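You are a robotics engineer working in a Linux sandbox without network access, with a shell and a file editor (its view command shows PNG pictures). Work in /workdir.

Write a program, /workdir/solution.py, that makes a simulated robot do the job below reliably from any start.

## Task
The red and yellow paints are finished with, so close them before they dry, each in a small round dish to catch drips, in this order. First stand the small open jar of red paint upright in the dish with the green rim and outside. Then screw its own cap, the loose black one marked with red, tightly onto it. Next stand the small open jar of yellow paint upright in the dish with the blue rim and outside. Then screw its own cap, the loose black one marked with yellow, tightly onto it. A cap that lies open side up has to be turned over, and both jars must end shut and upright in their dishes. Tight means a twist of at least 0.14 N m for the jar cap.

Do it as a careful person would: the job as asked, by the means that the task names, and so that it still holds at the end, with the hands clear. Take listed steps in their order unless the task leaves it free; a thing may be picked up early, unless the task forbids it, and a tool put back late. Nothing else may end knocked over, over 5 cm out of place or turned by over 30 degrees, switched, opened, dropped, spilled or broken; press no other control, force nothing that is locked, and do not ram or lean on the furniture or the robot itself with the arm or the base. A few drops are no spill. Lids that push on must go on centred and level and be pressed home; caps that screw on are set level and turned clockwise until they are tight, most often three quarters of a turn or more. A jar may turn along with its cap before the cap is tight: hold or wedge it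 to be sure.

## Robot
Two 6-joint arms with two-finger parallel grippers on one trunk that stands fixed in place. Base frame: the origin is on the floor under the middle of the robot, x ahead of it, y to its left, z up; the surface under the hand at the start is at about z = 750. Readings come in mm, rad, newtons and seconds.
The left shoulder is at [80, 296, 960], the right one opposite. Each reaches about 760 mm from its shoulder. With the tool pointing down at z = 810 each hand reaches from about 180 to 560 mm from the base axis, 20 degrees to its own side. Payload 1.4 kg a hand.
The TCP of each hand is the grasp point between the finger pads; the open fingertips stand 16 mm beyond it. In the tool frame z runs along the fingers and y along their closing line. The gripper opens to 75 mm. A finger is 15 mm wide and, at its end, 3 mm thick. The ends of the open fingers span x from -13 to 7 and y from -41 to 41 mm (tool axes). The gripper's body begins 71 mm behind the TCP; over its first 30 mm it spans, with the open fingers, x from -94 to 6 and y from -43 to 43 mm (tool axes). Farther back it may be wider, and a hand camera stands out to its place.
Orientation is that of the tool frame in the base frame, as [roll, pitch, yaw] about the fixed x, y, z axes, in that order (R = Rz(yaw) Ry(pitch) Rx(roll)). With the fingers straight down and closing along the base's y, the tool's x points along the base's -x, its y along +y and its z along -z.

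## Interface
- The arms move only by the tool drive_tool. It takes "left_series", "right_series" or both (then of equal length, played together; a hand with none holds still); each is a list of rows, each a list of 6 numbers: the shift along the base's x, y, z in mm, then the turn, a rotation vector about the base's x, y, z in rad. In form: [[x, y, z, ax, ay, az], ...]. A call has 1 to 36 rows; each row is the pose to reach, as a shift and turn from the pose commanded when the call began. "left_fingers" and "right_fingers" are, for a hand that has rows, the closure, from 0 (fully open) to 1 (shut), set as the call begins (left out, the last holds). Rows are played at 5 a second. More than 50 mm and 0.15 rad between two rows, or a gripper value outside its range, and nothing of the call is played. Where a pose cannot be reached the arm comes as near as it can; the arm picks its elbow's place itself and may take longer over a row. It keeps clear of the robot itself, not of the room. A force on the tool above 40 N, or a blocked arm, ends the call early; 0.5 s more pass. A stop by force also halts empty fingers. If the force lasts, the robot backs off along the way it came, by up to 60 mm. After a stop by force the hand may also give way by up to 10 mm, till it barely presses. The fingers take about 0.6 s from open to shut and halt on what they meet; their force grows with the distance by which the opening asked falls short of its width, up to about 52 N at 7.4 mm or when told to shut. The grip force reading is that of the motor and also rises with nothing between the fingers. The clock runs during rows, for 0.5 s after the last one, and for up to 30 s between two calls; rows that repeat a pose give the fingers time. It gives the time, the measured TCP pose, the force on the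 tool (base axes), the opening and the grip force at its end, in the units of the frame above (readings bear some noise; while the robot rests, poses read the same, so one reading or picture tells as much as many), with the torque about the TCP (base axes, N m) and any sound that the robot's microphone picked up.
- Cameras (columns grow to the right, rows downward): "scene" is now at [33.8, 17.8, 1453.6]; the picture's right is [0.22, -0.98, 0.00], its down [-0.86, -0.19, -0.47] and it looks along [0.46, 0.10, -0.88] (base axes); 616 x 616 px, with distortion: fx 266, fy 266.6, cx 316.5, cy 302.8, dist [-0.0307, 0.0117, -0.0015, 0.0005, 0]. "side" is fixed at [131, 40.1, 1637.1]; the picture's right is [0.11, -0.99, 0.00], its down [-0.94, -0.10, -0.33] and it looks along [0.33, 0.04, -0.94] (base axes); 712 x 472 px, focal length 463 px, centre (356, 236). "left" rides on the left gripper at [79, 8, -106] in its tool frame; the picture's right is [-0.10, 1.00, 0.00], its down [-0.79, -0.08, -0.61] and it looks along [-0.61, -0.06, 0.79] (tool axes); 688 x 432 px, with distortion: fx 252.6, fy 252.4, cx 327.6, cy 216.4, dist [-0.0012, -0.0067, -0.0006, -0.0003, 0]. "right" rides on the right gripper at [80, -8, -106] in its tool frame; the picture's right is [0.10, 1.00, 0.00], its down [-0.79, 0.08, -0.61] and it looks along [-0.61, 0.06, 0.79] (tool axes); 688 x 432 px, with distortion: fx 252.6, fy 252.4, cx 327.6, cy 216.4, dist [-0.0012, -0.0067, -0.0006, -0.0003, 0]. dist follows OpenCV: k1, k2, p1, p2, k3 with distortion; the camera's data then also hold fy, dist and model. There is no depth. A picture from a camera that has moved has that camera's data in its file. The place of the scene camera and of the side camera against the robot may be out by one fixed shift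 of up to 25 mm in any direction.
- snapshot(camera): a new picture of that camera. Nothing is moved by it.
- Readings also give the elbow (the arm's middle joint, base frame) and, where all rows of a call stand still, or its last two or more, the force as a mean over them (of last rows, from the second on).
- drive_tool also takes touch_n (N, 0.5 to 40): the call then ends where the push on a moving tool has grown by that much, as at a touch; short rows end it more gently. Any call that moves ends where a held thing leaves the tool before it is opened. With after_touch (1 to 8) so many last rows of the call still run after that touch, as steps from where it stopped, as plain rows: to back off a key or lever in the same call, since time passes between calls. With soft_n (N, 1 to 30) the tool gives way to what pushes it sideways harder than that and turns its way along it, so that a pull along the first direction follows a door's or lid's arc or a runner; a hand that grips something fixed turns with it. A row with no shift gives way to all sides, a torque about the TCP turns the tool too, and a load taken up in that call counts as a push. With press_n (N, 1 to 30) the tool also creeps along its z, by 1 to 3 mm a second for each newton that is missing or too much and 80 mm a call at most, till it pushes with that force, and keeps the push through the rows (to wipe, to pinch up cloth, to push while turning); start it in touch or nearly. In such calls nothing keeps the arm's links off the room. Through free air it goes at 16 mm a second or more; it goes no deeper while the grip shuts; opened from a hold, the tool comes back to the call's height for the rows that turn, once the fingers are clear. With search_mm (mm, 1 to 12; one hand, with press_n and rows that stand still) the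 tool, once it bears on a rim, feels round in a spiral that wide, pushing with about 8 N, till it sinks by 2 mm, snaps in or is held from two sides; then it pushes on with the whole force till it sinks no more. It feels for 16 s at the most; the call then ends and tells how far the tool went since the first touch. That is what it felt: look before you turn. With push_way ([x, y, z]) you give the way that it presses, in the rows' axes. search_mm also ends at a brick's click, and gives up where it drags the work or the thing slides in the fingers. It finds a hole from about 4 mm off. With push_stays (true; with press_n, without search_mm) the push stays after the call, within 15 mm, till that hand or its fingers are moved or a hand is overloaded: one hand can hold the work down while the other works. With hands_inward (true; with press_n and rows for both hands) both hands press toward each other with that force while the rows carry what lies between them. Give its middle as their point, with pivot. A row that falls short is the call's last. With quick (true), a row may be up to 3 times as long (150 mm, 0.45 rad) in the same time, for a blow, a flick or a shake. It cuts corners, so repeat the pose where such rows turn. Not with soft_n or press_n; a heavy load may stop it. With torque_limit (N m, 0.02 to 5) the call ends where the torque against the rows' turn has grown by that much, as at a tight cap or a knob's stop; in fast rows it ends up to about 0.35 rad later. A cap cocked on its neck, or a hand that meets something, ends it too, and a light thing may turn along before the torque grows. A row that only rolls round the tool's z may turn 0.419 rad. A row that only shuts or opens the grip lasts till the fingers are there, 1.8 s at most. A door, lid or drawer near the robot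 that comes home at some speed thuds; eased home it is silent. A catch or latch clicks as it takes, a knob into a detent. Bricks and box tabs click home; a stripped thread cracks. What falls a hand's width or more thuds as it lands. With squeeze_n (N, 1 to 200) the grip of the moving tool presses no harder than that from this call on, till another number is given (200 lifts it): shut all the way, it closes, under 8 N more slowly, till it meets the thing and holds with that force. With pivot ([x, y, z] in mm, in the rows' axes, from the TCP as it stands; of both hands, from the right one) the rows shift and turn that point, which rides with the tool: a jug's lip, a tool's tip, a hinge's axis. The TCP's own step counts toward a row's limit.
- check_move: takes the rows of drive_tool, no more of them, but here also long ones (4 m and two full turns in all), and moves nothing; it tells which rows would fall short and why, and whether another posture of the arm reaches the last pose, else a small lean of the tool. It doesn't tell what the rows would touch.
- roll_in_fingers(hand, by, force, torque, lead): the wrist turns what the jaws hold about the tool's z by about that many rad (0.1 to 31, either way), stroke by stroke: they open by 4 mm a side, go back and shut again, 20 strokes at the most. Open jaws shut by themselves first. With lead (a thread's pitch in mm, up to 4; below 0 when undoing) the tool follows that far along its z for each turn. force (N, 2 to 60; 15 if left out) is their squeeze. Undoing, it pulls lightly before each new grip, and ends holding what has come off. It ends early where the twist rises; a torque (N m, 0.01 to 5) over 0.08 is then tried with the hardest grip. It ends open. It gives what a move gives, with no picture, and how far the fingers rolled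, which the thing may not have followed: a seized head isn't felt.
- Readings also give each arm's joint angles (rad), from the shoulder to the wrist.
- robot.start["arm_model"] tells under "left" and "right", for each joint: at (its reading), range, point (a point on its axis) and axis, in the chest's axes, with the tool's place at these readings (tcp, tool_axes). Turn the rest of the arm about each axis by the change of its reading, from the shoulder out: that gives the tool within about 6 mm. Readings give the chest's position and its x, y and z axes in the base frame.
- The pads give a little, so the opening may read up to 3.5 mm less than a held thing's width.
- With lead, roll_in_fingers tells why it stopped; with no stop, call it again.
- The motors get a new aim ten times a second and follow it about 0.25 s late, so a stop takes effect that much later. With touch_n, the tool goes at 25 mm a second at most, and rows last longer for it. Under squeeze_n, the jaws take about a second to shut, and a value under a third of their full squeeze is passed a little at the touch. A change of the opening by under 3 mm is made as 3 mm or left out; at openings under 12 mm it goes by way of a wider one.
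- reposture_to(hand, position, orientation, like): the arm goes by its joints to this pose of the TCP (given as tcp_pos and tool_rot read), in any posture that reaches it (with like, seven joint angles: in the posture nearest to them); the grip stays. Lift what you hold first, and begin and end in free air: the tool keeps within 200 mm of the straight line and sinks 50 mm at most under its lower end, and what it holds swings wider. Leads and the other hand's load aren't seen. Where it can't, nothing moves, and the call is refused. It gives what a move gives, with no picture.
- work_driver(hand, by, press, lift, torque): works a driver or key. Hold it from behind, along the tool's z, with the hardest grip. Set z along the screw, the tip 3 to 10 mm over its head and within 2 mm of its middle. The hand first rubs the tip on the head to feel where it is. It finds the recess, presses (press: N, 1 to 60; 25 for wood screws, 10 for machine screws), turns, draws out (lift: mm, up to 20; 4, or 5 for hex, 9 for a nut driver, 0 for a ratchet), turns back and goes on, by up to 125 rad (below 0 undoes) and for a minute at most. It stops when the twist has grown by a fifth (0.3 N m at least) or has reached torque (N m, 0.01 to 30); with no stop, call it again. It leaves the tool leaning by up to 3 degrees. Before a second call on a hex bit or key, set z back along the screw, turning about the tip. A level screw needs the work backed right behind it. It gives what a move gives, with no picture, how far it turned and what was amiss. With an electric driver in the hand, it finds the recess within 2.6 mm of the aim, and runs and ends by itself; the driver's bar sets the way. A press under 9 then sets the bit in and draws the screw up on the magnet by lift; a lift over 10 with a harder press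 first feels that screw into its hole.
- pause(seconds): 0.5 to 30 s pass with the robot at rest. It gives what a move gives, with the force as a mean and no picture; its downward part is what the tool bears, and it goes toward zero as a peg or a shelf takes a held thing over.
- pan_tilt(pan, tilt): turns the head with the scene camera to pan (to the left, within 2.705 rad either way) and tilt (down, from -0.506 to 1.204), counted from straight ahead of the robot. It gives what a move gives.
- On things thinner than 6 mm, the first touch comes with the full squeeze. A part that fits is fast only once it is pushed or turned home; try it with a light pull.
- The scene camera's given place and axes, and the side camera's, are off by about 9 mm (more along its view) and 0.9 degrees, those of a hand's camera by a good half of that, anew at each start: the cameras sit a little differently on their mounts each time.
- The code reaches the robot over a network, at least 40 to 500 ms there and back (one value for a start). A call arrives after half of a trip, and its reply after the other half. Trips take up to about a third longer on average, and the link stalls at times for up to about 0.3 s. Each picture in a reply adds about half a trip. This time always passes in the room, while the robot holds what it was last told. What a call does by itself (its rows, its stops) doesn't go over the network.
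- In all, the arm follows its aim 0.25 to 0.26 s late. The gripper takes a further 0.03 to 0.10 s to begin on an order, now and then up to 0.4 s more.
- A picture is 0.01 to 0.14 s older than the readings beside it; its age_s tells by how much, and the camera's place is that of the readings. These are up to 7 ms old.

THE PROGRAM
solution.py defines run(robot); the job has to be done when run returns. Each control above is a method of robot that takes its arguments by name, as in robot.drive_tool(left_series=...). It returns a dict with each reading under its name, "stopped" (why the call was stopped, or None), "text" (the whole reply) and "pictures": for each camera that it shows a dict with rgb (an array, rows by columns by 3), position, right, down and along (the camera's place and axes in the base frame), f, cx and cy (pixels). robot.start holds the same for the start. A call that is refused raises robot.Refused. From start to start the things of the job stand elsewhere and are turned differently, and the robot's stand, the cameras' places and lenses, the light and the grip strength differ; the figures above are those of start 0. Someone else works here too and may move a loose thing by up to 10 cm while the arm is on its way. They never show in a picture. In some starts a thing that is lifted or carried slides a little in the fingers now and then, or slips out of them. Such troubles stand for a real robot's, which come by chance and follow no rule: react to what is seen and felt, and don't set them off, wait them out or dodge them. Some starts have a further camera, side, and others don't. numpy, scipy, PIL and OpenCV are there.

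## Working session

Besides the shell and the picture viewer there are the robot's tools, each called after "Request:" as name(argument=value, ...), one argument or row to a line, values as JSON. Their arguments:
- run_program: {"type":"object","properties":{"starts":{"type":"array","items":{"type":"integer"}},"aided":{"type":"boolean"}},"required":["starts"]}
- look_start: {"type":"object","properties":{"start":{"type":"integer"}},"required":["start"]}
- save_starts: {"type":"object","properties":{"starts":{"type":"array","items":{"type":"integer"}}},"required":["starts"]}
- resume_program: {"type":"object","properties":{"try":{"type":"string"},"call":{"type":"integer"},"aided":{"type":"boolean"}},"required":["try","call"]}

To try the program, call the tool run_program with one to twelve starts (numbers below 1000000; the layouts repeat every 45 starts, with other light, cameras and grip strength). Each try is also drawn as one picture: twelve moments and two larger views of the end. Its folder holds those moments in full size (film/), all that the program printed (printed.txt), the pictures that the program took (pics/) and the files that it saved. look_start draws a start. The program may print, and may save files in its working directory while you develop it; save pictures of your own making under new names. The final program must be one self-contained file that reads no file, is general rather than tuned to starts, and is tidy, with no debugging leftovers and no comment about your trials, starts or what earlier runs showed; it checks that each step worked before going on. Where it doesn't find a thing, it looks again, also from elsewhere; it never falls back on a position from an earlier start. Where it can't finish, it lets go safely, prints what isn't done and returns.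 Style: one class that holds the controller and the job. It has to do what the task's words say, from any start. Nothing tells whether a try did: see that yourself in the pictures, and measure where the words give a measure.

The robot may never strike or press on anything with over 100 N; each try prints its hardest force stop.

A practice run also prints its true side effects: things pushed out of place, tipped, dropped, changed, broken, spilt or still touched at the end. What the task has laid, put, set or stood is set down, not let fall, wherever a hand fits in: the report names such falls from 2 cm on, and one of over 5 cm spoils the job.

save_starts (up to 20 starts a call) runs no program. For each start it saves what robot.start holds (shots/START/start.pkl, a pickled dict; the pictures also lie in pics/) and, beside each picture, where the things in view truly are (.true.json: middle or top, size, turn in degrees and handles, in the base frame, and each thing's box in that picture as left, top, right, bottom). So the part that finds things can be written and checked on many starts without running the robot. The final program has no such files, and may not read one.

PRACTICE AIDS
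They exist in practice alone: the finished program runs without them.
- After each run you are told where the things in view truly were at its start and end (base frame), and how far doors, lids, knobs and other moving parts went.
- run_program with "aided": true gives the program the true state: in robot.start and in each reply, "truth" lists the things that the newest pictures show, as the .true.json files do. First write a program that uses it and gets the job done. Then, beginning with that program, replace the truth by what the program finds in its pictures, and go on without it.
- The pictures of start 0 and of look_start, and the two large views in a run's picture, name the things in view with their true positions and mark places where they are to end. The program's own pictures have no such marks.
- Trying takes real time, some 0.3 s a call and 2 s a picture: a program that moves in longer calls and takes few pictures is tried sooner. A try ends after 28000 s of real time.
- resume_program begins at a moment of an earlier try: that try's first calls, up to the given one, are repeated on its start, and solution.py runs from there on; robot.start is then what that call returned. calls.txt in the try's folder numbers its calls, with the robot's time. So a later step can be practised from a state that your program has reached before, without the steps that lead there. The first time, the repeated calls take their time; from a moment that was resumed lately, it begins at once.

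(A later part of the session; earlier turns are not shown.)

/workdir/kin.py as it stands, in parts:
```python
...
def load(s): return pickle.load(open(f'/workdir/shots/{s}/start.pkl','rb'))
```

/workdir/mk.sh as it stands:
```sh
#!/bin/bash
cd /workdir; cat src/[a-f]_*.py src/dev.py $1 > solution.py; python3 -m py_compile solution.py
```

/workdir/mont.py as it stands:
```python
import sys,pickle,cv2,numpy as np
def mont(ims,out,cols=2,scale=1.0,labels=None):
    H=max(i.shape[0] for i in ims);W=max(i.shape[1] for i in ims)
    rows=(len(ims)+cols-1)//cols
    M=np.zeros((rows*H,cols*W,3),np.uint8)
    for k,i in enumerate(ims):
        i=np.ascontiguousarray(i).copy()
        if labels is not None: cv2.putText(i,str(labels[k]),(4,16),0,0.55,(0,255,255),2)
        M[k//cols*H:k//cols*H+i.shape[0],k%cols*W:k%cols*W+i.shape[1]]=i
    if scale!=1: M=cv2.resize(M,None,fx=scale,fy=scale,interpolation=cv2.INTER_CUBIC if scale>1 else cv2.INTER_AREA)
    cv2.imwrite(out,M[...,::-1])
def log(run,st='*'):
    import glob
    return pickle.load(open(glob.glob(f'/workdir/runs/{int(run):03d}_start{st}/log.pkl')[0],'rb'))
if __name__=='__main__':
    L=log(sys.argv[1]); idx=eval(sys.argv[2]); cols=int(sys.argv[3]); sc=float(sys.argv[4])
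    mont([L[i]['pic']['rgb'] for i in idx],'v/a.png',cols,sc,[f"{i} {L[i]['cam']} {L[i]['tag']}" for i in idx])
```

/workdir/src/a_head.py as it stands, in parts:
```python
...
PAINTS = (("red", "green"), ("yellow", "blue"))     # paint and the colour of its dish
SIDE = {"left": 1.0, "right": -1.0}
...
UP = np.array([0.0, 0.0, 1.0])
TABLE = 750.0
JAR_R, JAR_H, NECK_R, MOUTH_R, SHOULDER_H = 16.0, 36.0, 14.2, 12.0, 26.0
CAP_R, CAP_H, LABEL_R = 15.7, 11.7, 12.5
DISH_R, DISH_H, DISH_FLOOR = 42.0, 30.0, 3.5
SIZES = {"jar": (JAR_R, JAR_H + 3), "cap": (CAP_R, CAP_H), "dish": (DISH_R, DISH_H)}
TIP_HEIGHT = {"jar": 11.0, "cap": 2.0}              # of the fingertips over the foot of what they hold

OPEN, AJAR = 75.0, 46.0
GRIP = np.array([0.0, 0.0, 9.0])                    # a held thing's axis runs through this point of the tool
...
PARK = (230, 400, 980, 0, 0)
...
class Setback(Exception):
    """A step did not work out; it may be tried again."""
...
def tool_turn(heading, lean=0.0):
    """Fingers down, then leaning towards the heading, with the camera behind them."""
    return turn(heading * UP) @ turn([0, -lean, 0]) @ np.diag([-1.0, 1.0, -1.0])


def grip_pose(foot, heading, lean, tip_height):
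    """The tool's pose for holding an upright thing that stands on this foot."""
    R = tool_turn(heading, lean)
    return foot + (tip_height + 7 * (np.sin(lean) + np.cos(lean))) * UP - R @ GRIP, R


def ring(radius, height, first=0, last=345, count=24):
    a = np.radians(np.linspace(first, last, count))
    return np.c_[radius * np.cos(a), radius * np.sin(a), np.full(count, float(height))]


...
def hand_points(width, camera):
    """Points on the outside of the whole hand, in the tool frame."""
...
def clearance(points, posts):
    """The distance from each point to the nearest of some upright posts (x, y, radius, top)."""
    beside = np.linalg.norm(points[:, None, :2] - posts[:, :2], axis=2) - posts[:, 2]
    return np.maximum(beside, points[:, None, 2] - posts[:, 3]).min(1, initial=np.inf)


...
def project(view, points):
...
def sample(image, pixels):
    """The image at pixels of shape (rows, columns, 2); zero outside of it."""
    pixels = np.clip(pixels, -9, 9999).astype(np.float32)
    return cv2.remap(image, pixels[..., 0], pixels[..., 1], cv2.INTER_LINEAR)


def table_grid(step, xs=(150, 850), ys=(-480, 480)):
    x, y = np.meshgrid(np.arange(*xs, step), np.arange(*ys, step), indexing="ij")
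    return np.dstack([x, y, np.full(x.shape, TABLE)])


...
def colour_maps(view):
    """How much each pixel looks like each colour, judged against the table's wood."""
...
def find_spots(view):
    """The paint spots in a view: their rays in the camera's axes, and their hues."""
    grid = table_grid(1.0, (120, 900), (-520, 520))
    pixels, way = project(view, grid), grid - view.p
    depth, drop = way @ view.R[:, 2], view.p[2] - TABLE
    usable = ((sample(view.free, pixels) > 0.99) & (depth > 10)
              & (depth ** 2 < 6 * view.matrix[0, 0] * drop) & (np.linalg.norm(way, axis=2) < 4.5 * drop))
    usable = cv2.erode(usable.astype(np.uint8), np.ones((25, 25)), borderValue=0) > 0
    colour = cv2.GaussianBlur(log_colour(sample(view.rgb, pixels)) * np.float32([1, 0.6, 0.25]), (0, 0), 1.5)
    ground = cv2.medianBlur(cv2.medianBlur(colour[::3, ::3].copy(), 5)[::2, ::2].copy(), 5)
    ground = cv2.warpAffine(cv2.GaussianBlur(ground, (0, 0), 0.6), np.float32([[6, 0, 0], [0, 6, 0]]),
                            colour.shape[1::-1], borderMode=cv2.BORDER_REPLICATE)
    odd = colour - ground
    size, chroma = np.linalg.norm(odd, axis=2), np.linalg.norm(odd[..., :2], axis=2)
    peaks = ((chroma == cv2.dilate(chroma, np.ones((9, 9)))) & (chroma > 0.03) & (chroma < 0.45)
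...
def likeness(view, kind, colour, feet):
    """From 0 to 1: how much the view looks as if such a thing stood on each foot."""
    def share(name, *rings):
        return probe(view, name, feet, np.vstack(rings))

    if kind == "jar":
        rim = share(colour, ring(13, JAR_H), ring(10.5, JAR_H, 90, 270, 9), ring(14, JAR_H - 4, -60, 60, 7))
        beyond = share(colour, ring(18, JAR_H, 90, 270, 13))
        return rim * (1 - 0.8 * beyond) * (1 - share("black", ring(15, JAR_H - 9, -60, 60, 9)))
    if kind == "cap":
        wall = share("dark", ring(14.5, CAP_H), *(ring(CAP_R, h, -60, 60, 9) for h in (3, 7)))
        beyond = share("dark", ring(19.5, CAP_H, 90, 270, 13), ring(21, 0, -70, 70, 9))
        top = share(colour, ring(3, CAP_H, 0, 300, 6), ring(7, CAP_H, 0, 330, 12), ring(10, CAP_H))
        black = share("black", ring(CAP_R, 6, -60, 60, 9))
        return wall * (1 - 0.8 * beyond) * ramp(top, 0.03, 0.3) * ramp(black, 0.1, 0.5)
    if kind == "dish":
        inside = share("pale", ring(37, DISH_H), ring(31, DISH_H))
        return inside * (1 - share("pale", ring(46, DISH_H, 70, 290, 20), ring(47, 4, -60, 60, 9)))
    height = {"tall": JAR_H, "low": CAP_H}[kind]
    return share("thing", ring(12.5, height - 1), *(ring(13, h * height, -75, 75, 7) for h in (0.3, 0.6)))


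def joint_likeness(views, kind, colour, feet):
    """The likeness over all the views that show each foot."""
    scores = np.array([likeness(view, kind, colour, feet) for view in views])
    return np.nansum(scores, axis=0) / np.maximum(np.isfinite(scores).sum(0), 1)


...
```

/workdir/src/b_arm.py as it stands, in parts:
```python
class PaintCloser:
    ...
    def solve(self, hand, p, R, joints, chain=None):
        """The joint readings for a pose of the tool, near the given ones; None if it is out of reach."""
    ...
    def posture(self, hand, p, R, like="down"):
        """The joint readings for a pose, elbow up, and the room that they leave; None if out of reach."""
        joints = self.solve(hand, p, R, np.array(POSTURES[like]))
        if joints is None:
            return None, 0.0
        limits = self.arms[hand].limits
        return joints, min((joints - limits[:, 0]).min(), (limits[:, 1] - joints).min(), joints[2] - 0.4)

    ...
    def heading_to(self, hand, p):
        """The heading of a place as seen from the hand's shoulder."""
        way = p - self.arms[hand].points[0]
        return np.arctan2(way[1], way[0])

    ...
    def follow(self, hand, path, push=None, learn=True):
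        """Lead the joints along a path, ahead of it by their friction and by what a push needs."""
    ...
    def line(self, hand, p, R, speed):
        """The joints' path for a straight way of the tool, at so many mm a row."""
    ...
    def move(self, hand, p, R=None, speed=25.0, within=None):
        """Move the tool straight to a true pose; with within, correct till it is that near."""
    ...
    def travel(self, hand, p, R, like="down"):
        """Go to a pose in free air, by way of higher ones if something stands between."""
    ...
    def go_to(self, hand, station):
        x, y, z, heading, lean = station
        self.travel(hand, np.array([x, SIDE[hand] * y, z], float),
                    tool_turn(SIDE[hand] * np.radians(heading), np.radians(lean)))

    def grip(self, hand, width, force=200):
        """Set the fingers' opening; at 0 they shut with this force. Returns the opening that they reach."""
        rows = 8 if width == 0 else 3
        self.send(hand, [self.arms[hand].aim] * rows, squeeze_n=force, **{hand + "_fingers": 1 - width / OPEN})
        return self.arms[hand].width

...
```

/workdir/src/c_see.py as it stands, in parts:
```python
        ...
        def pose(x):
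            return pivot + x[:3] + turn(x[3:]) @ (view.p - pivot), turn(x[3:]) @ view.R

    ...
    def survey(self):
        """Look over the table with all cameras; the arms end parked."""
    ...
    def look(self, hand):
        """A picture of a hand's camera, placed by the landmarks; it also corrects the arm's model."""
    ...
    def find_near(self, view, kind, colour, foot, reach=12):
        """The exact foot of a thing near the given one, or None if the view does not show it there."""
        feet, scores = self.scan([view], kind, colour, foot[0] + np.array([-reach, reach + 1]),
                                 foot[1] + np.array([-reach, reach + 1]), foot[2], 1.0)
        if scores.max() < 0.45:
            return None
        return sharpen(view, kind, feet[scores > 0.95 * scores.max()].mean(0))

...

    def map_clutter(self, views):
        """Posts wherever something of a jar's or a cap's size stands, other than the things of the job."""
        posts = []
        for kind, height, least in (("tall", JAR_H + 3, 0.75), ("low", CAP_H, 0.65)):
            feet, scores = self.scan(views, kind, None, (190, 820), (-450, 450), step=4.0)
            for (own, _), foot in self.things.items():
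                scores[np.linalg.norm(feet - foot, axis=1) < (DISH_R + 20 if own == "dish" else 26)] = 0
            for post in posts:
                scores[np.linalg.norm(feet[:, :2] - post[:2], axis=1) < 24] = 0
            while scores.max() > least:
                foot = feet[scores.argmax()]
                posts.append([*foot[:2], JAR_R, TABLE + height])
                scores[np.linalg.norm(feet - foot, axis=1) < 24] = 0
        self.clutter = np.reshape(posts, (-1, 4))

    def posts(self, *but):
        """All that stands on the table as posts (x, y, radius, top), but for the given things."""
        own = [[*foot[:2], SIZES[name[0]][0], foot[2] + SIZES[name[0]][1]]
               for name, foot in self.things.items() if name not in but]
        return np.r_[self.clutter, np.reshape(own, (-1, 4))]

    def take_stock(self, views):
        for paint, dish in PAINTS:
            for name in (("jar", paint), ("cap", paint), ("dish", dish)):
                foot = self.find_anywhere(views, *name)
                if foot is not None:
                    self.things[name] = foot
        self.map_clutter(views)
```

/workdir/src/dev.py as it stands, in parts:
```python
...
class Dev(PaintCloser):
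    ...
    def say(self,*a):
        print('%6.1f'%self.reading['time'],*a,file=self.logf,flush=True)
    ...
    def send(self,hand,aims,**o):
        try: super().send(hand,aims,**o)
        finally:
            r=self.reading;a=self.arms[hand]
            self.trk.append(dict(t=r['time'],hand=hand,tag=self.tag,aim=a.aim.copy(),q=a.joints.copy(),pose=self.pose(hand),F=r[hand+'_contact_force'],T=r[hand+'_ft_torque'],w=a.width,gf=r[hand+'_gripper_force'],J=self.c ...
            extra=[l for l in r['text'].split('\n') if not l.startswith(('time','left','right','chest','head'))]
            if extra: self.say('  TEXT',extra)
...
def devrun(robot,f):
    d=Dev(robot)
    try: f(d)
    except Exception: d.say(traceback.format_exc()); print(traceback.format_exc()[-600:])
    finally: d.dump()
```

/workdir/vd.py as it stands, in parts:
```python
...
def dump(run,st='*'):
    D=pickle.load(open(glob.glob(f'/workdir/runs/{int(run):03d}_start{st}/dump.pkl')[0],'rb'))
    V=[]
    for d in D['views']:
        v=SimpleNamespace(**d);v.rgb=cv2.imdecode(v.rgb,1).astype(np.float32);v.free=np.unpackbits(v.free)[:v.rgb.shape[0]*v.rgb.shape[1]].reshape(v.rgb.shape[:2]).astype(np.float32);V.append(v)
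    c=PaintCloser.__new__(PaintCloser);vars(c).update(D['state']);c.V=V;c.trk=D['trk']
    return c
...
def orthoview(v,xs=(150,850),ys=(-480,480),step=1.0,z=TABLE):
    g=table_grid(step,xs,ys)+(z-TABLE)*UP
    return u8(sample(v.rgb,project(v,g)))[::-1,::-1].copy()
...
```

View /workdir/v/a.png

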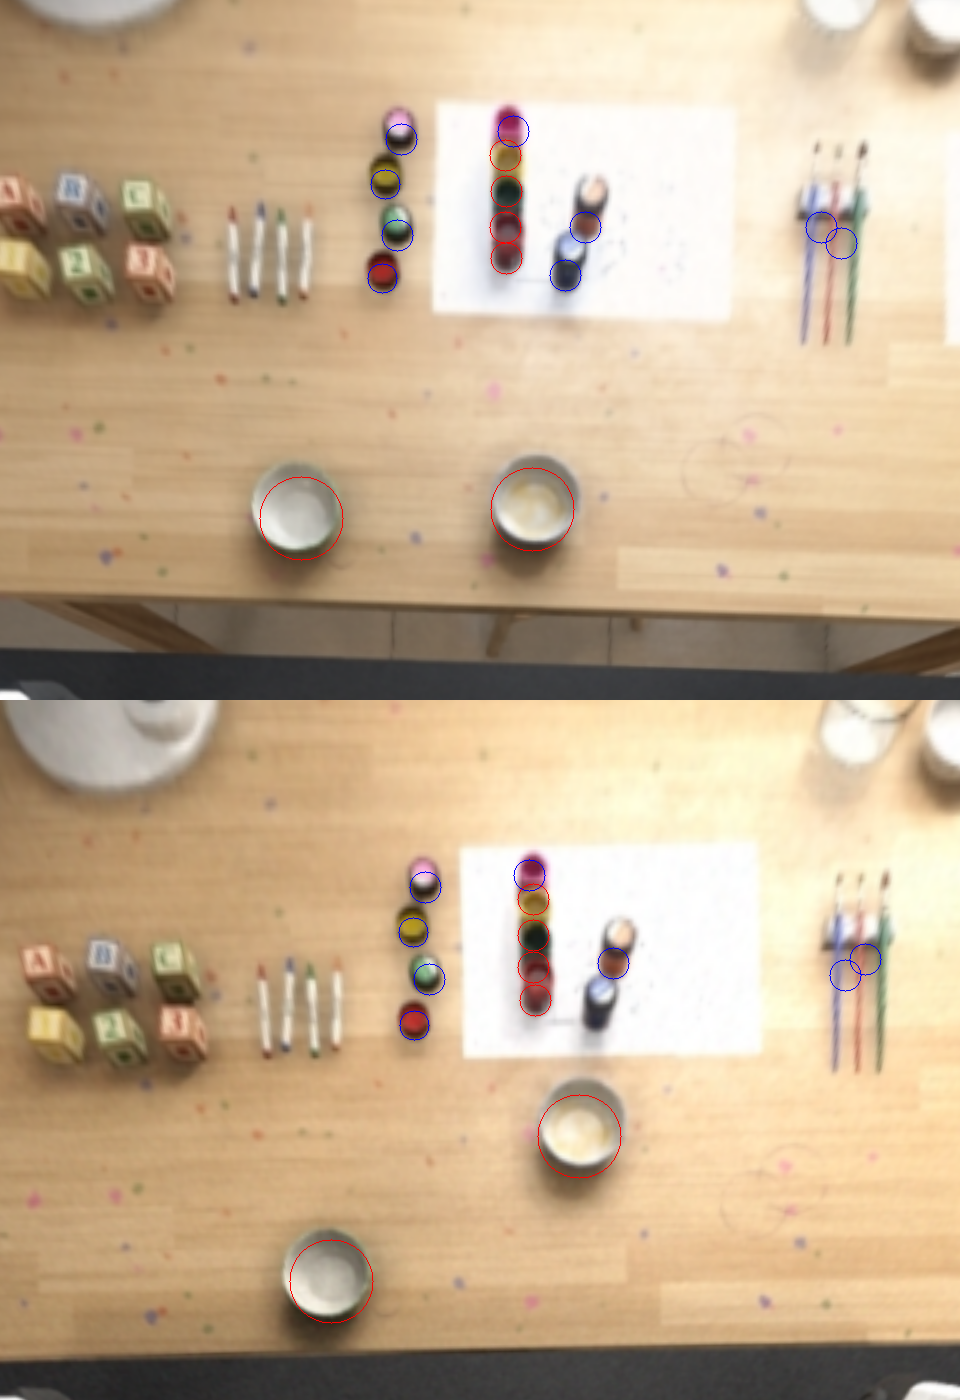

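```bash
cd /workdir && cat > /tmp/a.py <<'E'
from vd import *
ims=[]
for st in(0,10):
    c=dump(8,st);V=c.V[:13];t=time.time()
    g=table_grid(5.0);top=np.zeros(g.shape[:2])
    for h in(6,10,20,32,45,60,80):
        S=[]
        for v in V:
            px=project(v,g+h*UP);f=sample(v.free,px)>0.99
            f&=((g+h*UP-v.p)@v.R[:,2])>20
            S.append(np.where(f,sample(cv2.dilate(colour_maps(v)['thing'],np.ones((3,3))),px),np.nan))
        S=np.array(S);n=np.isfinite(S).sum(0)
        occ=(n>=3)&(np.nansum(S<0.4,0)<=0.15*n)
        top=np.where(occ,h,top)
    print(time.time()-t,(top>0).sum())
    im=orthoview(c.V[0])
    col={6:(0,255,255),10:(0,0,255),20:(0,255,0),32:(255,0,0),45:(255,0,255),60:(0,0,0),80:(0,0,0)}
    for (x,y,_),h in zip(g[top>0],top[top>0]): cv2.circle(im,(int(479-y),int(849-x)),2,col[h],-1)
    ims.append(im)
mont(ims,'v/a.png',1,1)
E
./py /tmp/a.py
```

```text
0.6186010837554932 1484
0.4657416343688965 1782
```

View /workdir/v/a.png

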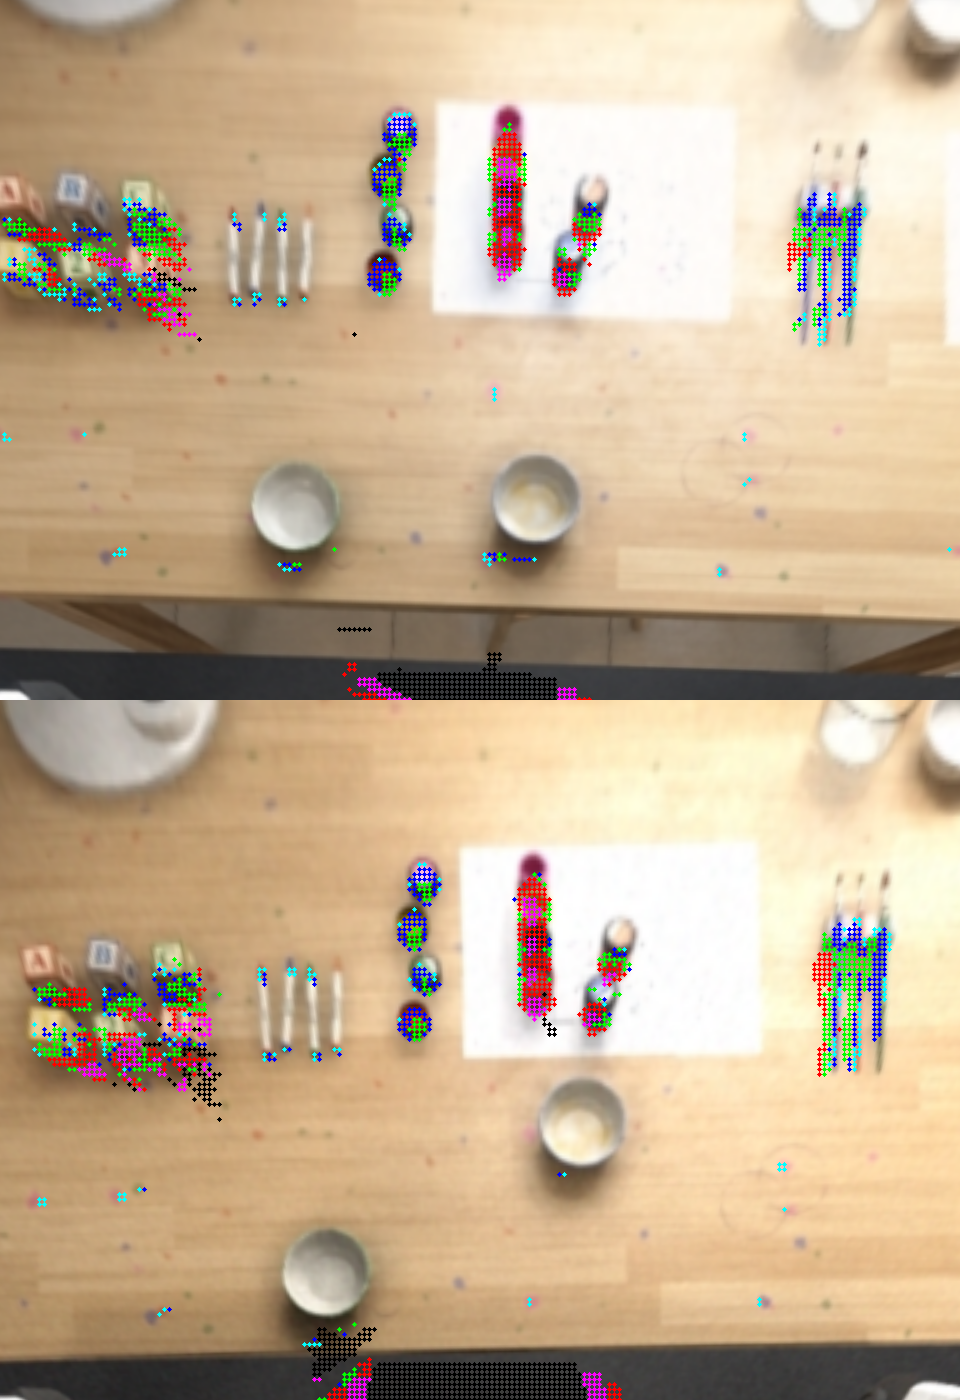

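```bash
cd /workdir && python3 - <<'E'
c=open('src/c_see.py').read()
i=c.index('    def map_clutter');j=c.index('    def posts(')
c=c[:i]+'''    def map_clutter(self, views):
        """Thin posts wherever no view sees through to the table, other than at the things of the job."""
        grid = table_grid(4.0, (230, 800), (-450, 450))

        def filled(height):
            shown, clear = 0, 0
            for view in views:
                pixels = project(view, grid + height * UP)
                seen = sample(view.free, pixels) > 0.99
                thing = sample(cv2.dilate(colour_maps(view)["thing"], np.ones((3, 3))), pixels)
                shown, clear = shown + seen, clear + (seen & (thing < 0.4))
            cells = ndimage.binary_closing((shown >= 3) & (clear <= 0.15 * shown), np.ones((3, 3)))
            return ndimage.binary_opening(cells, np.ones((3, 3)))

        tops = np.maximum(filled(9) * CAP_H, filled(29) * (JAR_H + 3))
        for (kind, _), foot in self.things.items():
            tops[np.linalg.norm(grid - foot, axis=2)[...] < SIZES[kind][0] + (15 if kind == "dish" else 4)] = 0
        self.clutter = np.c_[grid[tops > 0][:, :2], np.full((tops > 0).sum(), 1.5), TABLE + tops[tops > 0]]

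'''+c[j:]
c=c.replace("axis=2)[...] <","axis=2) <")
open('src/c_see.py','w').write(c)
a=open('src/a_head.py').read()
i=a.index('    if kind == "dish":\n        inside');j=a.index('def joint_likeness')
a=a[:i]+'''    inside = share("pale", ring(37, DISH_H), ring(31, DISH_H))
    return inside * (1 - share("pale", ring(46, DISH_H, 70, 290, 20), ring(47, 4, -60, 60, 9)))


'''+a[j:]
open('src/a_head.py','w').write(a)
E
cat > src/d_hold.py <<'E'

    # ------------------------------------------------------------ picking up and setting down

    def room(self, hand, p, R, width, posts):
        """How far the hand keeps from the posts and the table, with more asked of its far parts."""
        body = self.hand_points(hand, width)
        points, far = p + body @ R.T, np.linalg.norm(body - GRIP, axis=1)
        posts = posts[np.linalg.norm(posts[:, :2] - p[:2], axis=1) < 260]
        gaps = np.minimum(clearance(points, posts), np.where(far > 45, points[:, 2] - TABLE, np.inf))
        return (gaps - 0.05 * np.maximum(far - 30, 0)).min()

    def best_heading(self, hand, kind, foot, lean, posts):
        """The merit of the best heading for holding a thing that stands there, and that heading."""
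        straight, options = self.heading_to(hand, foot), []
        for aside in np.radians(np.arange(-90, 91, 5)):
            p, R = grip_pose(foot, straight + aside, lean, TIP_HEIGHT[kind])
            room = min(self.room(hand, p, R, AJAR, posts), self.room(hand, p, R, 30, posts) + 3, 8)
            options.append((room - 2 * abs(aside), straight + aside, p, R))
        best = (-np.inf, straight)
        for merit, heading, p, R in sorted(options, key=lambda option: -option[0])[:16]:
            if merit > best[0]:
                joints, spare = self.posture(hand, p, R)
                if joints is not None and self.solve(hand, p + HOVER * UP, R, joints) is not None:
                    best = max(best, (merit - 30 * max(0.3 - spare, 0), heading))
        return best

    def plan_grip(self, name, hands, leans, goal=None):
        """The hand, heading and lean for taking a thing and, if there is a goal, for bringing it there."""
        plans = []
        for hand in hands:
            for lean in np.radians(leans):
                merit, heading = self.best_heading(hand, name[0], self.things[name], lean, self.posts(name))
                if goal and np.isfinite(merit):
                    foot = self.things[goal] + DISH_FLOOR * UP
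                    merit = min(merit, self.best_heading(hand, name[0], foot, lean, self.posts(name, goal))[0])
                plans.append((merit - 3 * lean, hand, heading, lean))
        merit, *plan = max(plans)
        if merit < -12:
            raise Setback(f"no hand can get at the {name[1]} {name[0]}")
        return plan

    def clear_way(self, hand):
        """Park the other arm."""
        for other in SIDE:
            if other != hand and np.linalg.norm(self.pose(other)[0] - np.array(PARK[:3]) * [1, SIDE[other], 1]) > 30:
                self.go_to(other, PARK)

    def refind(self, view, name, reach=12):
        """Bring a thing's place up to date from a near view."""
        foot = self.find_near(view, *name, self.things[name], reach)
        if foot is None:
            raise Setback(f"the {name[1]} {name[0]} is not where it was")
        self.things[name] = foot
        return foot

    def pick(self, name, hand, heading, lean):
        """Take a thing from where it stands and lift it a little."""
        arm, tip = self.arms[hand], TIP_HEIGHT[name[0]]
        self.clear_way(hand)
        p, R = grip_pose(self.things[name], heading, lean, tip)
        self.travel(hand, p + HOVER * UP, R)
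        self.grip(hand, AJAR)
        for rise in (SIZES[name[0]][1] - tip + 14, 0):
            foot = self.refind(self.look(hand), name)
            p, R = grip_pose(foot, heading, lean, tip)
            self.move(hand, p + rise * UP, R, speed=12, within=1.5)
        width = self.grip(hand, 0)
        if not 26 < width < 34.5:
            raise Setback(f"the fingers shut to {width} mm on the {name[1]} {name[0]}")
        p, R = self.pose(hand)
        arm.load = SimpleNamespace(name=name, foot=(foot - p) @ R, axis=UP @ R, lean=lean, width=width)
        del self.things[name]

    def check_hold(self, hand):
        arm = self.arms[hand]
        if arm.width < arm.load.width - 6:
            name, arm.load = arm.load.name, None
            raise Setback(f"the {name[1]} {name[0]} slipped out of the fingers")

    def load_foot(self, hand):
        p, R = self.pose(hand)
        return p + R @ self.arms[hand].load.foot

    def bring(self, hand, foot, R=None, **how):
        """Move straight so that the held thing's foot comes to this place."""
        R = self.pose(hand)[1] if R is None else R
        self.move(hand, foot - R @ self.arms[hand].load.foot, R, **how)
        self.check_hold(hand)

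    def lower(self, hand, foot, R):
        """Lower the held thing onto this place till it is borne; returns the height of its foot."""
        self.bring(hand, foot + 6 * UP, R, speed=8, within=1.0)
        for depth in (4, 8, 12, 16):
            self.follow(hand, self.line(hand, foot - depth * UP - R @ self.arms[hand].load.foot, R, 4), learn=False)
            height = self.load_foot(hand)[2]
            if height > foot[2] - depth + 3:
                return height
        raise Setback("nothing bears the held thing where it was to stand")

    def let_go(self, hand):
        """Open the fingers where the held thing stands, and rise."""
        arm = self.arms[hand]
        self.send(hand, [arm.joints] * 2)
        self.grip(hand, AJAR)
        arm.load = None
        p, R = self.pose(hand)
        self.move(hand, p + HOVER * UP, R, speed=15)

    def stand_in_dish(self, jar, dish):
        hand, heading, lean = self.plan_grip(jar, SIDE, (0, 15, 25, 35, 40, 45, 50), dish)
        self.pick(jar, hand, heading, lean)
        clear = (JAR_H + 14) * UP
        self.bring(hand, self.load_foot(hand) + clear, speed=10)
        self.look(hand)
        floor = self.things[dish] + DISH_FLOOR * UP
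        R = tool_turn(self.best_heading(hand, "jar", floor, lean, self.posts(dish))[1], lean)
        self.bring(hand, self.things[dish] + clear, R, speed=18)
        floor = self.refind(self.look(hand), dish) + DISH_FLOOR * UP
        self.bring(hand, floor + 25 * UP, R, speed=10)
        floor = self.refind(self.look(hand), dish) + DISH_FLOOR * UP
        height = self.lower(hand, floor, R)
        self.say("floor", height - TABLE)
        self.things[jar] = self.load_foot(hand)
        self.let_go(hand)
        self.refind(self.look(hand), jar)
E
sed -i 's/^OPEN, AJAR = 75.0, 46.0/OPEN, AJAR = 75.0, 46.0\nHOVER = 70.0/' src/a_head.py
cat >> src/dev.py <<'E'
def wrapcall(n):
    def g(self,*a,**k):
        t=time.process_time();old=self.tag;self.tag=n
        try:
            r=getattr(PaintCloser,n)(self,*a,**k)
            self.say(n,[x for x in a if isinstance(x,(str,tuple,float,np.ndarray)) and np.size(x)<9],'->',r,'cpu %.1f'%(time.process_time()-t))
            return r
        finally: self.tag=old
    setattr(Dev,n,g)
for n in('plan_grip','refind','pick','lower','let_go','grip'): wrapcall(n)
E
cat > t2.py <<'E'
def run(robot):
    def f(d):
        d.take_stock(d.survey());d.say(d.things)
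        for paint,dish in PAINTS:
            d.stand_in_dish(('jar',paint),('dish',dish))
        for h in SIDE: d.go_to(h,PARK)
    devrun(robot,f)
E
./mk.sh t2.py; cat > /tmp/a.py <<'E'
from vd import *
ims=[]
for st in(0,10):
    c=dump(8,st);V=c.V[:13];c.map_clutter(V)
    im=orthoview(c.V[0])
    for x,y,r,t in c.posts(): cv2.circle(im,(int(479-y),int(849-x)),int(r),(255,0,0) if t>770 else (0,0,255),1)
    ims.append(im[50:])
    for p,dd in PAINTS:
        t=time.time();r=c.plan_grip(('jar',p),SIDE,(0,15,25,35,40,45,50),('dish',dd));print(r[0],np.degrees(r[1:]),c.best_heading(r[0],'jar',c.things['jar',p],r[2],c.posts(('jar',p))),time.time()-t)
        t=time.time();r=c.plan_grip(('cap',p),SIDE,(30,35,40,45));print(r[0],np.degrees(r[1:]),c.best_heading(r[0],'cap',c.things['cap',p],r[2],c.posts(('cap',p))),time.time()-t)
        del c.things['jar',p]
mont(ims,'v/a.png',1,1)
E
./py /tmp/a.py
```

```text
right [ 7.17 40.  ] (np.float64(2.5866113260567656), np.float64(0.12521726499825003)) 2.9677183628082275
left [-21.71  30.  ] (np.float64(8.0), np.float64(-0.3788767717819076)) 2.2097434997558594
right [ 4.53 45.  ] (np.float64(1.4947838652433179), np.float64(0.07902362999048229)) 3.2079546451568604
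left [-8.87 40.  ] (np.float64(7.6509341496011345), np.float64(-0.15474074998469176)) 2.51184344291687
right [ 6.48 35.  ] (np.float64(4.144308710969764), np.float64(0.11305157972681446)) 2.70098876953125
right [38.2 30. ] (np.float64(8.0), np.float64(0.6667692905452982)) 1.6880064010620117
right [ 8.93 35.  ] (np.float64(2.53288530650553), np.float64(0.15593914712518314)) 3.1563022136688232
left [-22.8  30. ] (np.float64(8.0), np.float64(-0.39787214629920187)) 1.9003455638885498
```

View /workdir/v/a.png

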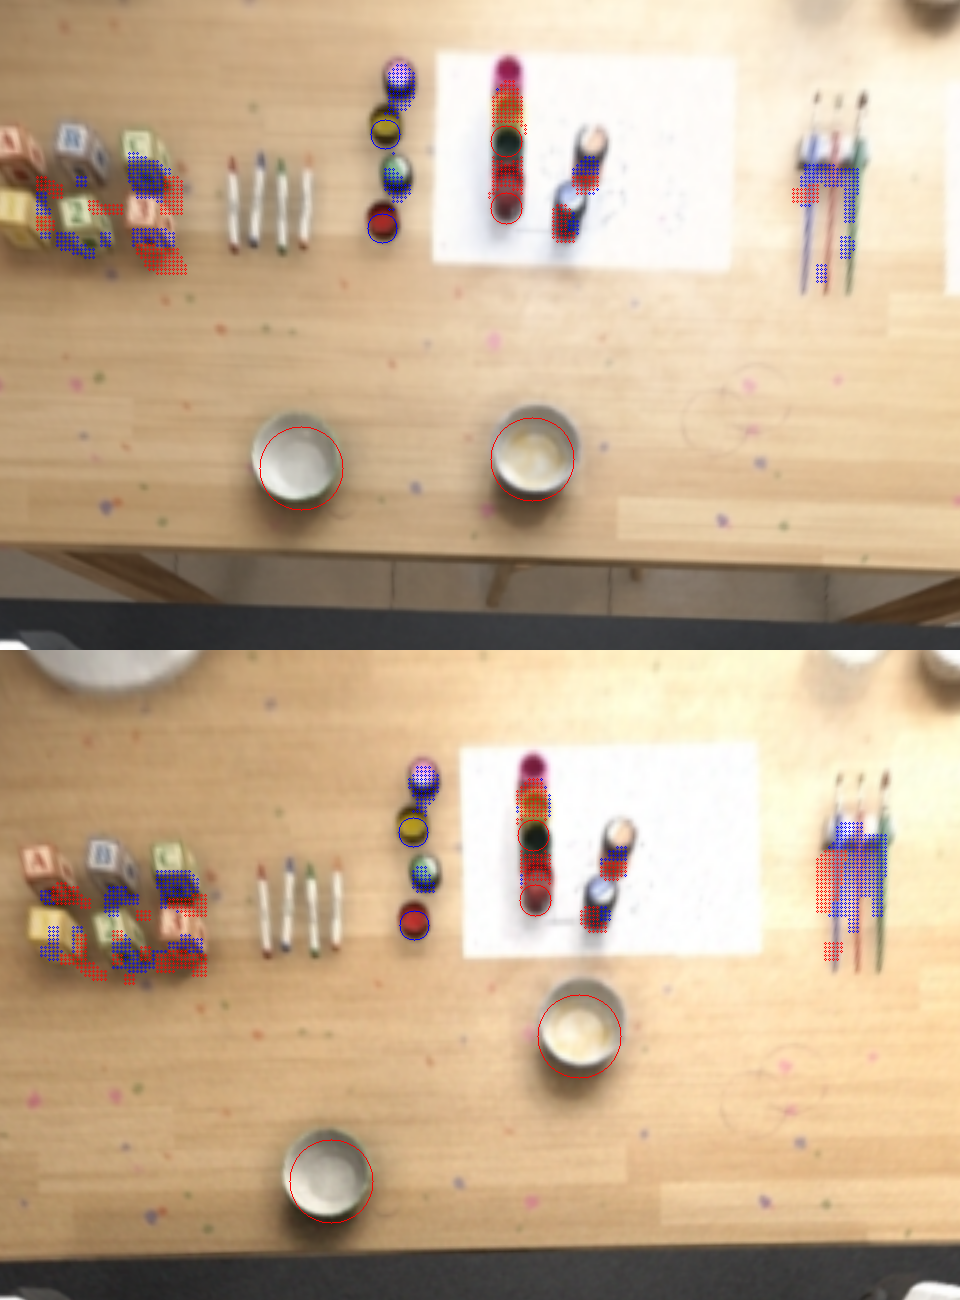

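```bash
cd /workdir && python3 - <<'E'
c=open('src/c_see.py').read()
c=c.replace('''        tops = np.maximum(filled(9) * CAP_H, filled(29) * (JAR_H + 3))
''','''        low, tall = filled(9), filled(29)
        tops = np.maximum(low * CAP_H, (tall | low & ndimage.binary_dilation(tall, iterations=4)) * (JAR_H + 3))
''')
open('src/c_see.py','w').write(c)
E
./mk.sh t2.py
```

```text
(no output)
```

Request:
run_program(
  starts=[0,10],
)

```text
start 0: the program ran to its end; ended at 181 s after 89 calls; force stops 0; side effects: none; picture: runs/009_start0/film.png
truly, at the start (base frame, mm): 
truly, at the end (base frame, mm): paint jar middle [322.0, 185.0, 776.0], turned -37.0 degrees; mixing dish middle [322.0, 179.0, 765.0], turned 91.0 degrees; paint jar middle [344.0, -42.0, 776.0], turned -48.0 degrees; mixing dish middle [336.0, -50.0, 765.0], turned 176.0 degrees; number block middle [545.0, 392.0, 767.0], turned -78.0 degrees; number block middle [549.0, 454.0, 767.0], turned -95.0 degrees; number block middle [549.0, 330.0, 767.0], turned -93.0 degrees; fine brush middle [601.0, -335.0, 759.0], turned 0.0 degrees; thick brush middle [601.0, -357.0, 761.0], turned 0.0 degrees; round brush middle [601.0, -313.0, 760.0], turned 0.0 degrees; crayon middle [580.0, 255.0, 754.0], turned 3.0 degrees

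start 10: the program ran to its end; ended at 149 s after 74 calls; force stops 0; side effects: jar yellow is still touched; picture: runs/009_start10/film.png
truly, at the start (base frame, mm): 
truly, at the end (base frame, mm): 
lution.py", line 1000, in devrun
    try: f(d)
         ~^^^
  File "solution.py", line 1017, in f
    d.stand_in_dish(('jar',paint),('dish',dish))
    ~~~~~~~~~~~~~~~^^^^^^^^^^^^^^^^^^^^^^^^^^^^^
  File "solution.py", line 962, in stand_in_dish
    floor = self.refind(self.look(hand), dish) + DISH_FLOOR * UP
            ~~~~~~~~~~~^^^^^^^^^^^^^^^^^^^^^^^
  File "solution.py", line 1007, in g
    r=getattr(PaintCloser,n)(self,*a,**k)
  File "solution.py", line 894, in refind
    raise Setback(f"the {name[1]} {name[0]} is not where it was")
<run_path>.Setback: the blue dish is not where it was
```

```bash
cd /workdir; cut -c1-220 runs/009_start0/dev.txt; echo; cut -c1-220 runs/009_start10/dev.txt | head -50; ./py vd.py 9 0 "range(13,25)" 3 0.85
```

```text
  61.2 {('jar', 'red'): array([592. , -27.5, 750. ]), ('cap', 'red'): array([571.4,  96.2, 750. ]), ('dish', 'green'): array([330.91, 177.91, 750.  ]), ('jar', 'yellow'): array([657.5, -28. , 750. ]), ('cap', 'yellow'): 
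  61.2 plan_grip [('jar', 'red'), (0, 15, 25, 35, 40, 45, 50), ('dish', 'green')] -> ['right', np.float64(0.12445354919899049), np.float64(0.6108652381980153)] cpu 2.8
  88.8 grip ['right', 46.0] -> 45.9 cpu 0.0
  88.8   look 13 right spots 11 10 d [ 0.78 -1.19 -0.36] [-0.16  0.09 -0.08]
  88.8 refind [('jar', 'red')] -> [591.12 -27.38 750.  ] cpu 0.0
  98.3   look 14 right spots 8 7 d [ 0.05  0.29 -0.82] [-0.02  0.05  0.17]
  98.3 refind [('jar', 'red')] -> [591.31 -27.71 750.  ] cpu 0.0
 103.3 grip ['right'] -> 30.4 cpu 0.0
 103.3 pick [('jar', 'red'), 'right', np.float64(0.12445354919899049), np.float64(0.6108652381980153)] -> None cpu 0.6
 106.0   look 15 right spots 7 6 d [-0.16  0.69 -0.87] [0.01 0.09 0.15]
 111.6   look 16 right spots 10 8 d [ 1.71 -2.7  -2.92] [-0.94 -0.14 -0.34]
 111.6 refind [('dish', 'green')] -> [329.96 176.49 750.  ] cpu 0.0
 113.7   look 17 right spots 9 8 d [ 0.55 -0.7  -0.22] [-0.03 -0.04 -0.01]
 113.7 refind [('dish', 'green')] -> [329.56 176.87 750.  ] cpu 0.0
 119.4 lower ['right', array([329.56, 176.87, 753.5 ])] -> 759.1637191721934 cpu 0.0
 119.4 floor 9.163719172193396
 121.8 grip ['right', 46.0] -> 46.5 cpu 0.0
 124.2 let_go ['right'] -> None cpu 0.0
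 124.2   look 18 right spots 17 16 d [-0.13 -0.99 -1.54] [0.03 0.07 0.42]
 124.2 refind [('jar', 'red')] -> [330.82 179.62 759.16] cpu 0.0
 124.2 plan_grip [('jar', 'yellow'), (0, 15, 25, 35, 40, 45, 50), ('dish', 'blue')] -> ['right', np.float64(-0.008986546875025592), np.float64(0.8726646259971648)] cpu 2.8
 132.7 grip ['right', 46.0] -> 46.5 cpu 0.0
 132.7   look 19 right spots 7 7 d [-0.27  1.79 -0.54] [-0.07  0.02  0.46]
 132.7 refind [('jar', 'yellow')] -> [657.64 -27.82 750.  ] cpu 0.0
 141.3   look 20 right spots 2 2 d [0. 0. 0.] [0. 0. 0.]
 141.3 refind [('jar', 'yellow')] -> [656.45 -26.51 750.  ] cpu 0.0
 153.4 grip ['right'] -> 30.7 cpu 0.0
 153.4 pick [('jar', 'yellow'), 'right', np.float64(-0.008986546875025592), np.float64(0.8726646259971648)] -> None cpu 0.6
 156.0   look 21 right spots 4 4 d [ 1.45 -1.37 -1.64] [-0.07  0.19 -0.26]
 161.4   look 22 right spots 15 10 d [ 0.52 -3.16 -2.69] [-0.36  0.04  0.1 ]
 161.4 refind [('dish', 'blue')] -> [338.85 -53.56 750.  ] cpu 0.0
 163.8   look 23 right spots 9 6 d [ 0.95 -0.7   0.01] [-0.03 -0.09  0.08]
 163.8 refind [('dish', 'blue')] -> [339.64 -52.77 750.  ] cpu 0.0
 169.4 lower ['right', array([339.64, -52.77, 753.5 ])] -> 758.160301210539 cpu 0.0
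 169.4 floor 8.160301210539046
 171.9 grip ['right', 46.0] -> 45.6 cpu 0.0
 174.3 let_go ['right'] -> None cpu 0.0
 174.3   look 24 right spots 10 9 d [-0.47 -0.01 -0.6 ] [-0.01  0.02  0.31]
 174.3 refind [('jar', 'yellow')] -> [346.79 -47.13 758.16] cpu 0.0

  58.6 {('jar', 'red'): array([548.  , -57.75, 750.  ]), ('cap', 'red'): array([523.25,  64.  , 750.  ]), ('dish', 'green'): array([267.54, 146.69, 750.  ]), ('jar', 'yellow'): array([613.29, -55.14, 750.  ]), ('cap', 'y
  58.6 plan_grip [('jar', 'red'), (0, 15, 25, 35, 40, 45, 50), ('dish', 'green')] -> ['right', np.float64(0.11154437517491395), np.float64(0.6108652381980153)] cpu 2.5
  84.9 grip ['right', 46.0] -> 46.0 cpu 0.0
  84.9   look 13 right spots 12 11 d [ 0.56 -1.12  0.06] [ 0.07 -0.   -0.08]
  84.9 refind [('jar', 'red')] -> [548.14 -58.21 750.  ] cpu 0.0
  87.1   look 14 right spots 5 5 d [ 0.17 -0.23  0.17] [ 0.01  0.06 -0.01]
  87.1 refind [('jar', 'red')] -> [548.02 -58.02 750.  ] cpu 0.0
  91.9 grip ['right'] -> 30.6 cpu 0.0
  91.9 pick [('jar', 'red'), 'right', np.float64(0.11154437517491395), np.float64(0.6108652381980153)] -> None cpu 0.6
  94.5   look 15 right spots 6 6 d [-0.02  0.01 -0.62] [-0.06  0.06  0.02]
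 100.0   look 16 right spots 13 11 d [ 1.34 -5.08 -4.93] [-1.01 -0.18 -0.14]
 100.0 refind [('dish', 'green')] -> [266.86 146.04 750.  ] cpu 0.0
 101.8   look 17 right spots 10 7 d [ 0.11 -0.66 -0.93] [-0.06 -0.14  0.12]
 101.8 refind [('dish', 'green')] -> [266.7  145.75 750.  ] cpu 0.0
 105.9 lower ['right', array([266.7 , 145.75, 753.5 ])] -> 758.3879261486975 cpu 0.0
 105.9 floor 8.387926148697488
 108.2 grip ['right', 46.0] -> 45.6 cpu 0.0
 110.5 let_go ['right'] -> None cpu 0.0
 110.5   look 18 right spots 21 19 d [-0.82 -0.29 -1.72] [-0.2   0.09  0.23]
 110.5 refind [('jar', 'red')] -> [268.69 150.69 758.39] cpu 0.0
 110.5 plan_grip [('jar', 'yellow'), (0, 15, 25, 35, 40, 45, 50), ('dish', 'blue')] -> ['right', np.float64(-0.10710783323822415), np.float64(0.6108652381980153)] cpu 2.9
 119.2 grip ['right', 46.0] -> 45.6 cpu 0.0
 119.2   look 19 right spots 12 7 d [-2.16  0.1  -1.68] [0.05 0.05 0.38]
 119.2 refind [('jar', 'yellow')] -> [614.38 -55.33 750.  ] cpu 0.0
 128.3   look 20 right spots 8 6 d [ 0.06 -1.15 -0.41] [-0.04 -0.04 -0.16]
 128.3 refind [('jar', 'yellow')] -> [613.91 -55.02 750.  ] cpu 0.0
 140.1 grip ['right'] -> 30.6 cpu 0.0
 140.1 pick [('jar', 'yellow'), 'right', np.float64(-0.10710783323822415), np.float64(0.6108652381980153)] -> None cpu 0.6
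 142.6   look 21 right spots 7 6 d [-0.48 -0.28 -0.21] [-0.07  0.12  0.02]
 146.8   look 22 right spots 15 13 d [ 1.07 -1.41  0.8 ] [0.05 0.01 0.03]
 146.8 refind [('dish', 'blue')] -> [ 410.9 -100.9  750. ] cpu 0.0
 149.0   look 23 right spots 11 11 d [ 0.36 -0.54  0.59] [0.09 0.04 0.05]
 149.0 Traceback (most recent call last):
  File "solution.py", line 1000, in devrun
    try: f(d)
         ~^^^
  File "solution.py", line 1017, in f
    d.stand_in_dish(('jar',paint),('dish',dish))
    ~~~~~~~~~~~~~~~^^^^^^^^^^^^^^^^^^^^^^^^^^^^^
  File "solution.py", line 962, in stand_in_dish
    floor = self.refind(self.look(hand), dish) + DISH_FLOOR * UP
            ~~~~~~~~~~~^^^^^^^^^^^^^^^^^^^^^^^
  File "solution.py", line 1007, in g
    r=getattr(PaintCloser,n)(self,*a,**k)
  File "solution.py", line 894, in refind
    raise Setback(f"the {name[1]} {name[0]} is not where it was")
<run_path>.Setback: the blue dish is not where it was
```

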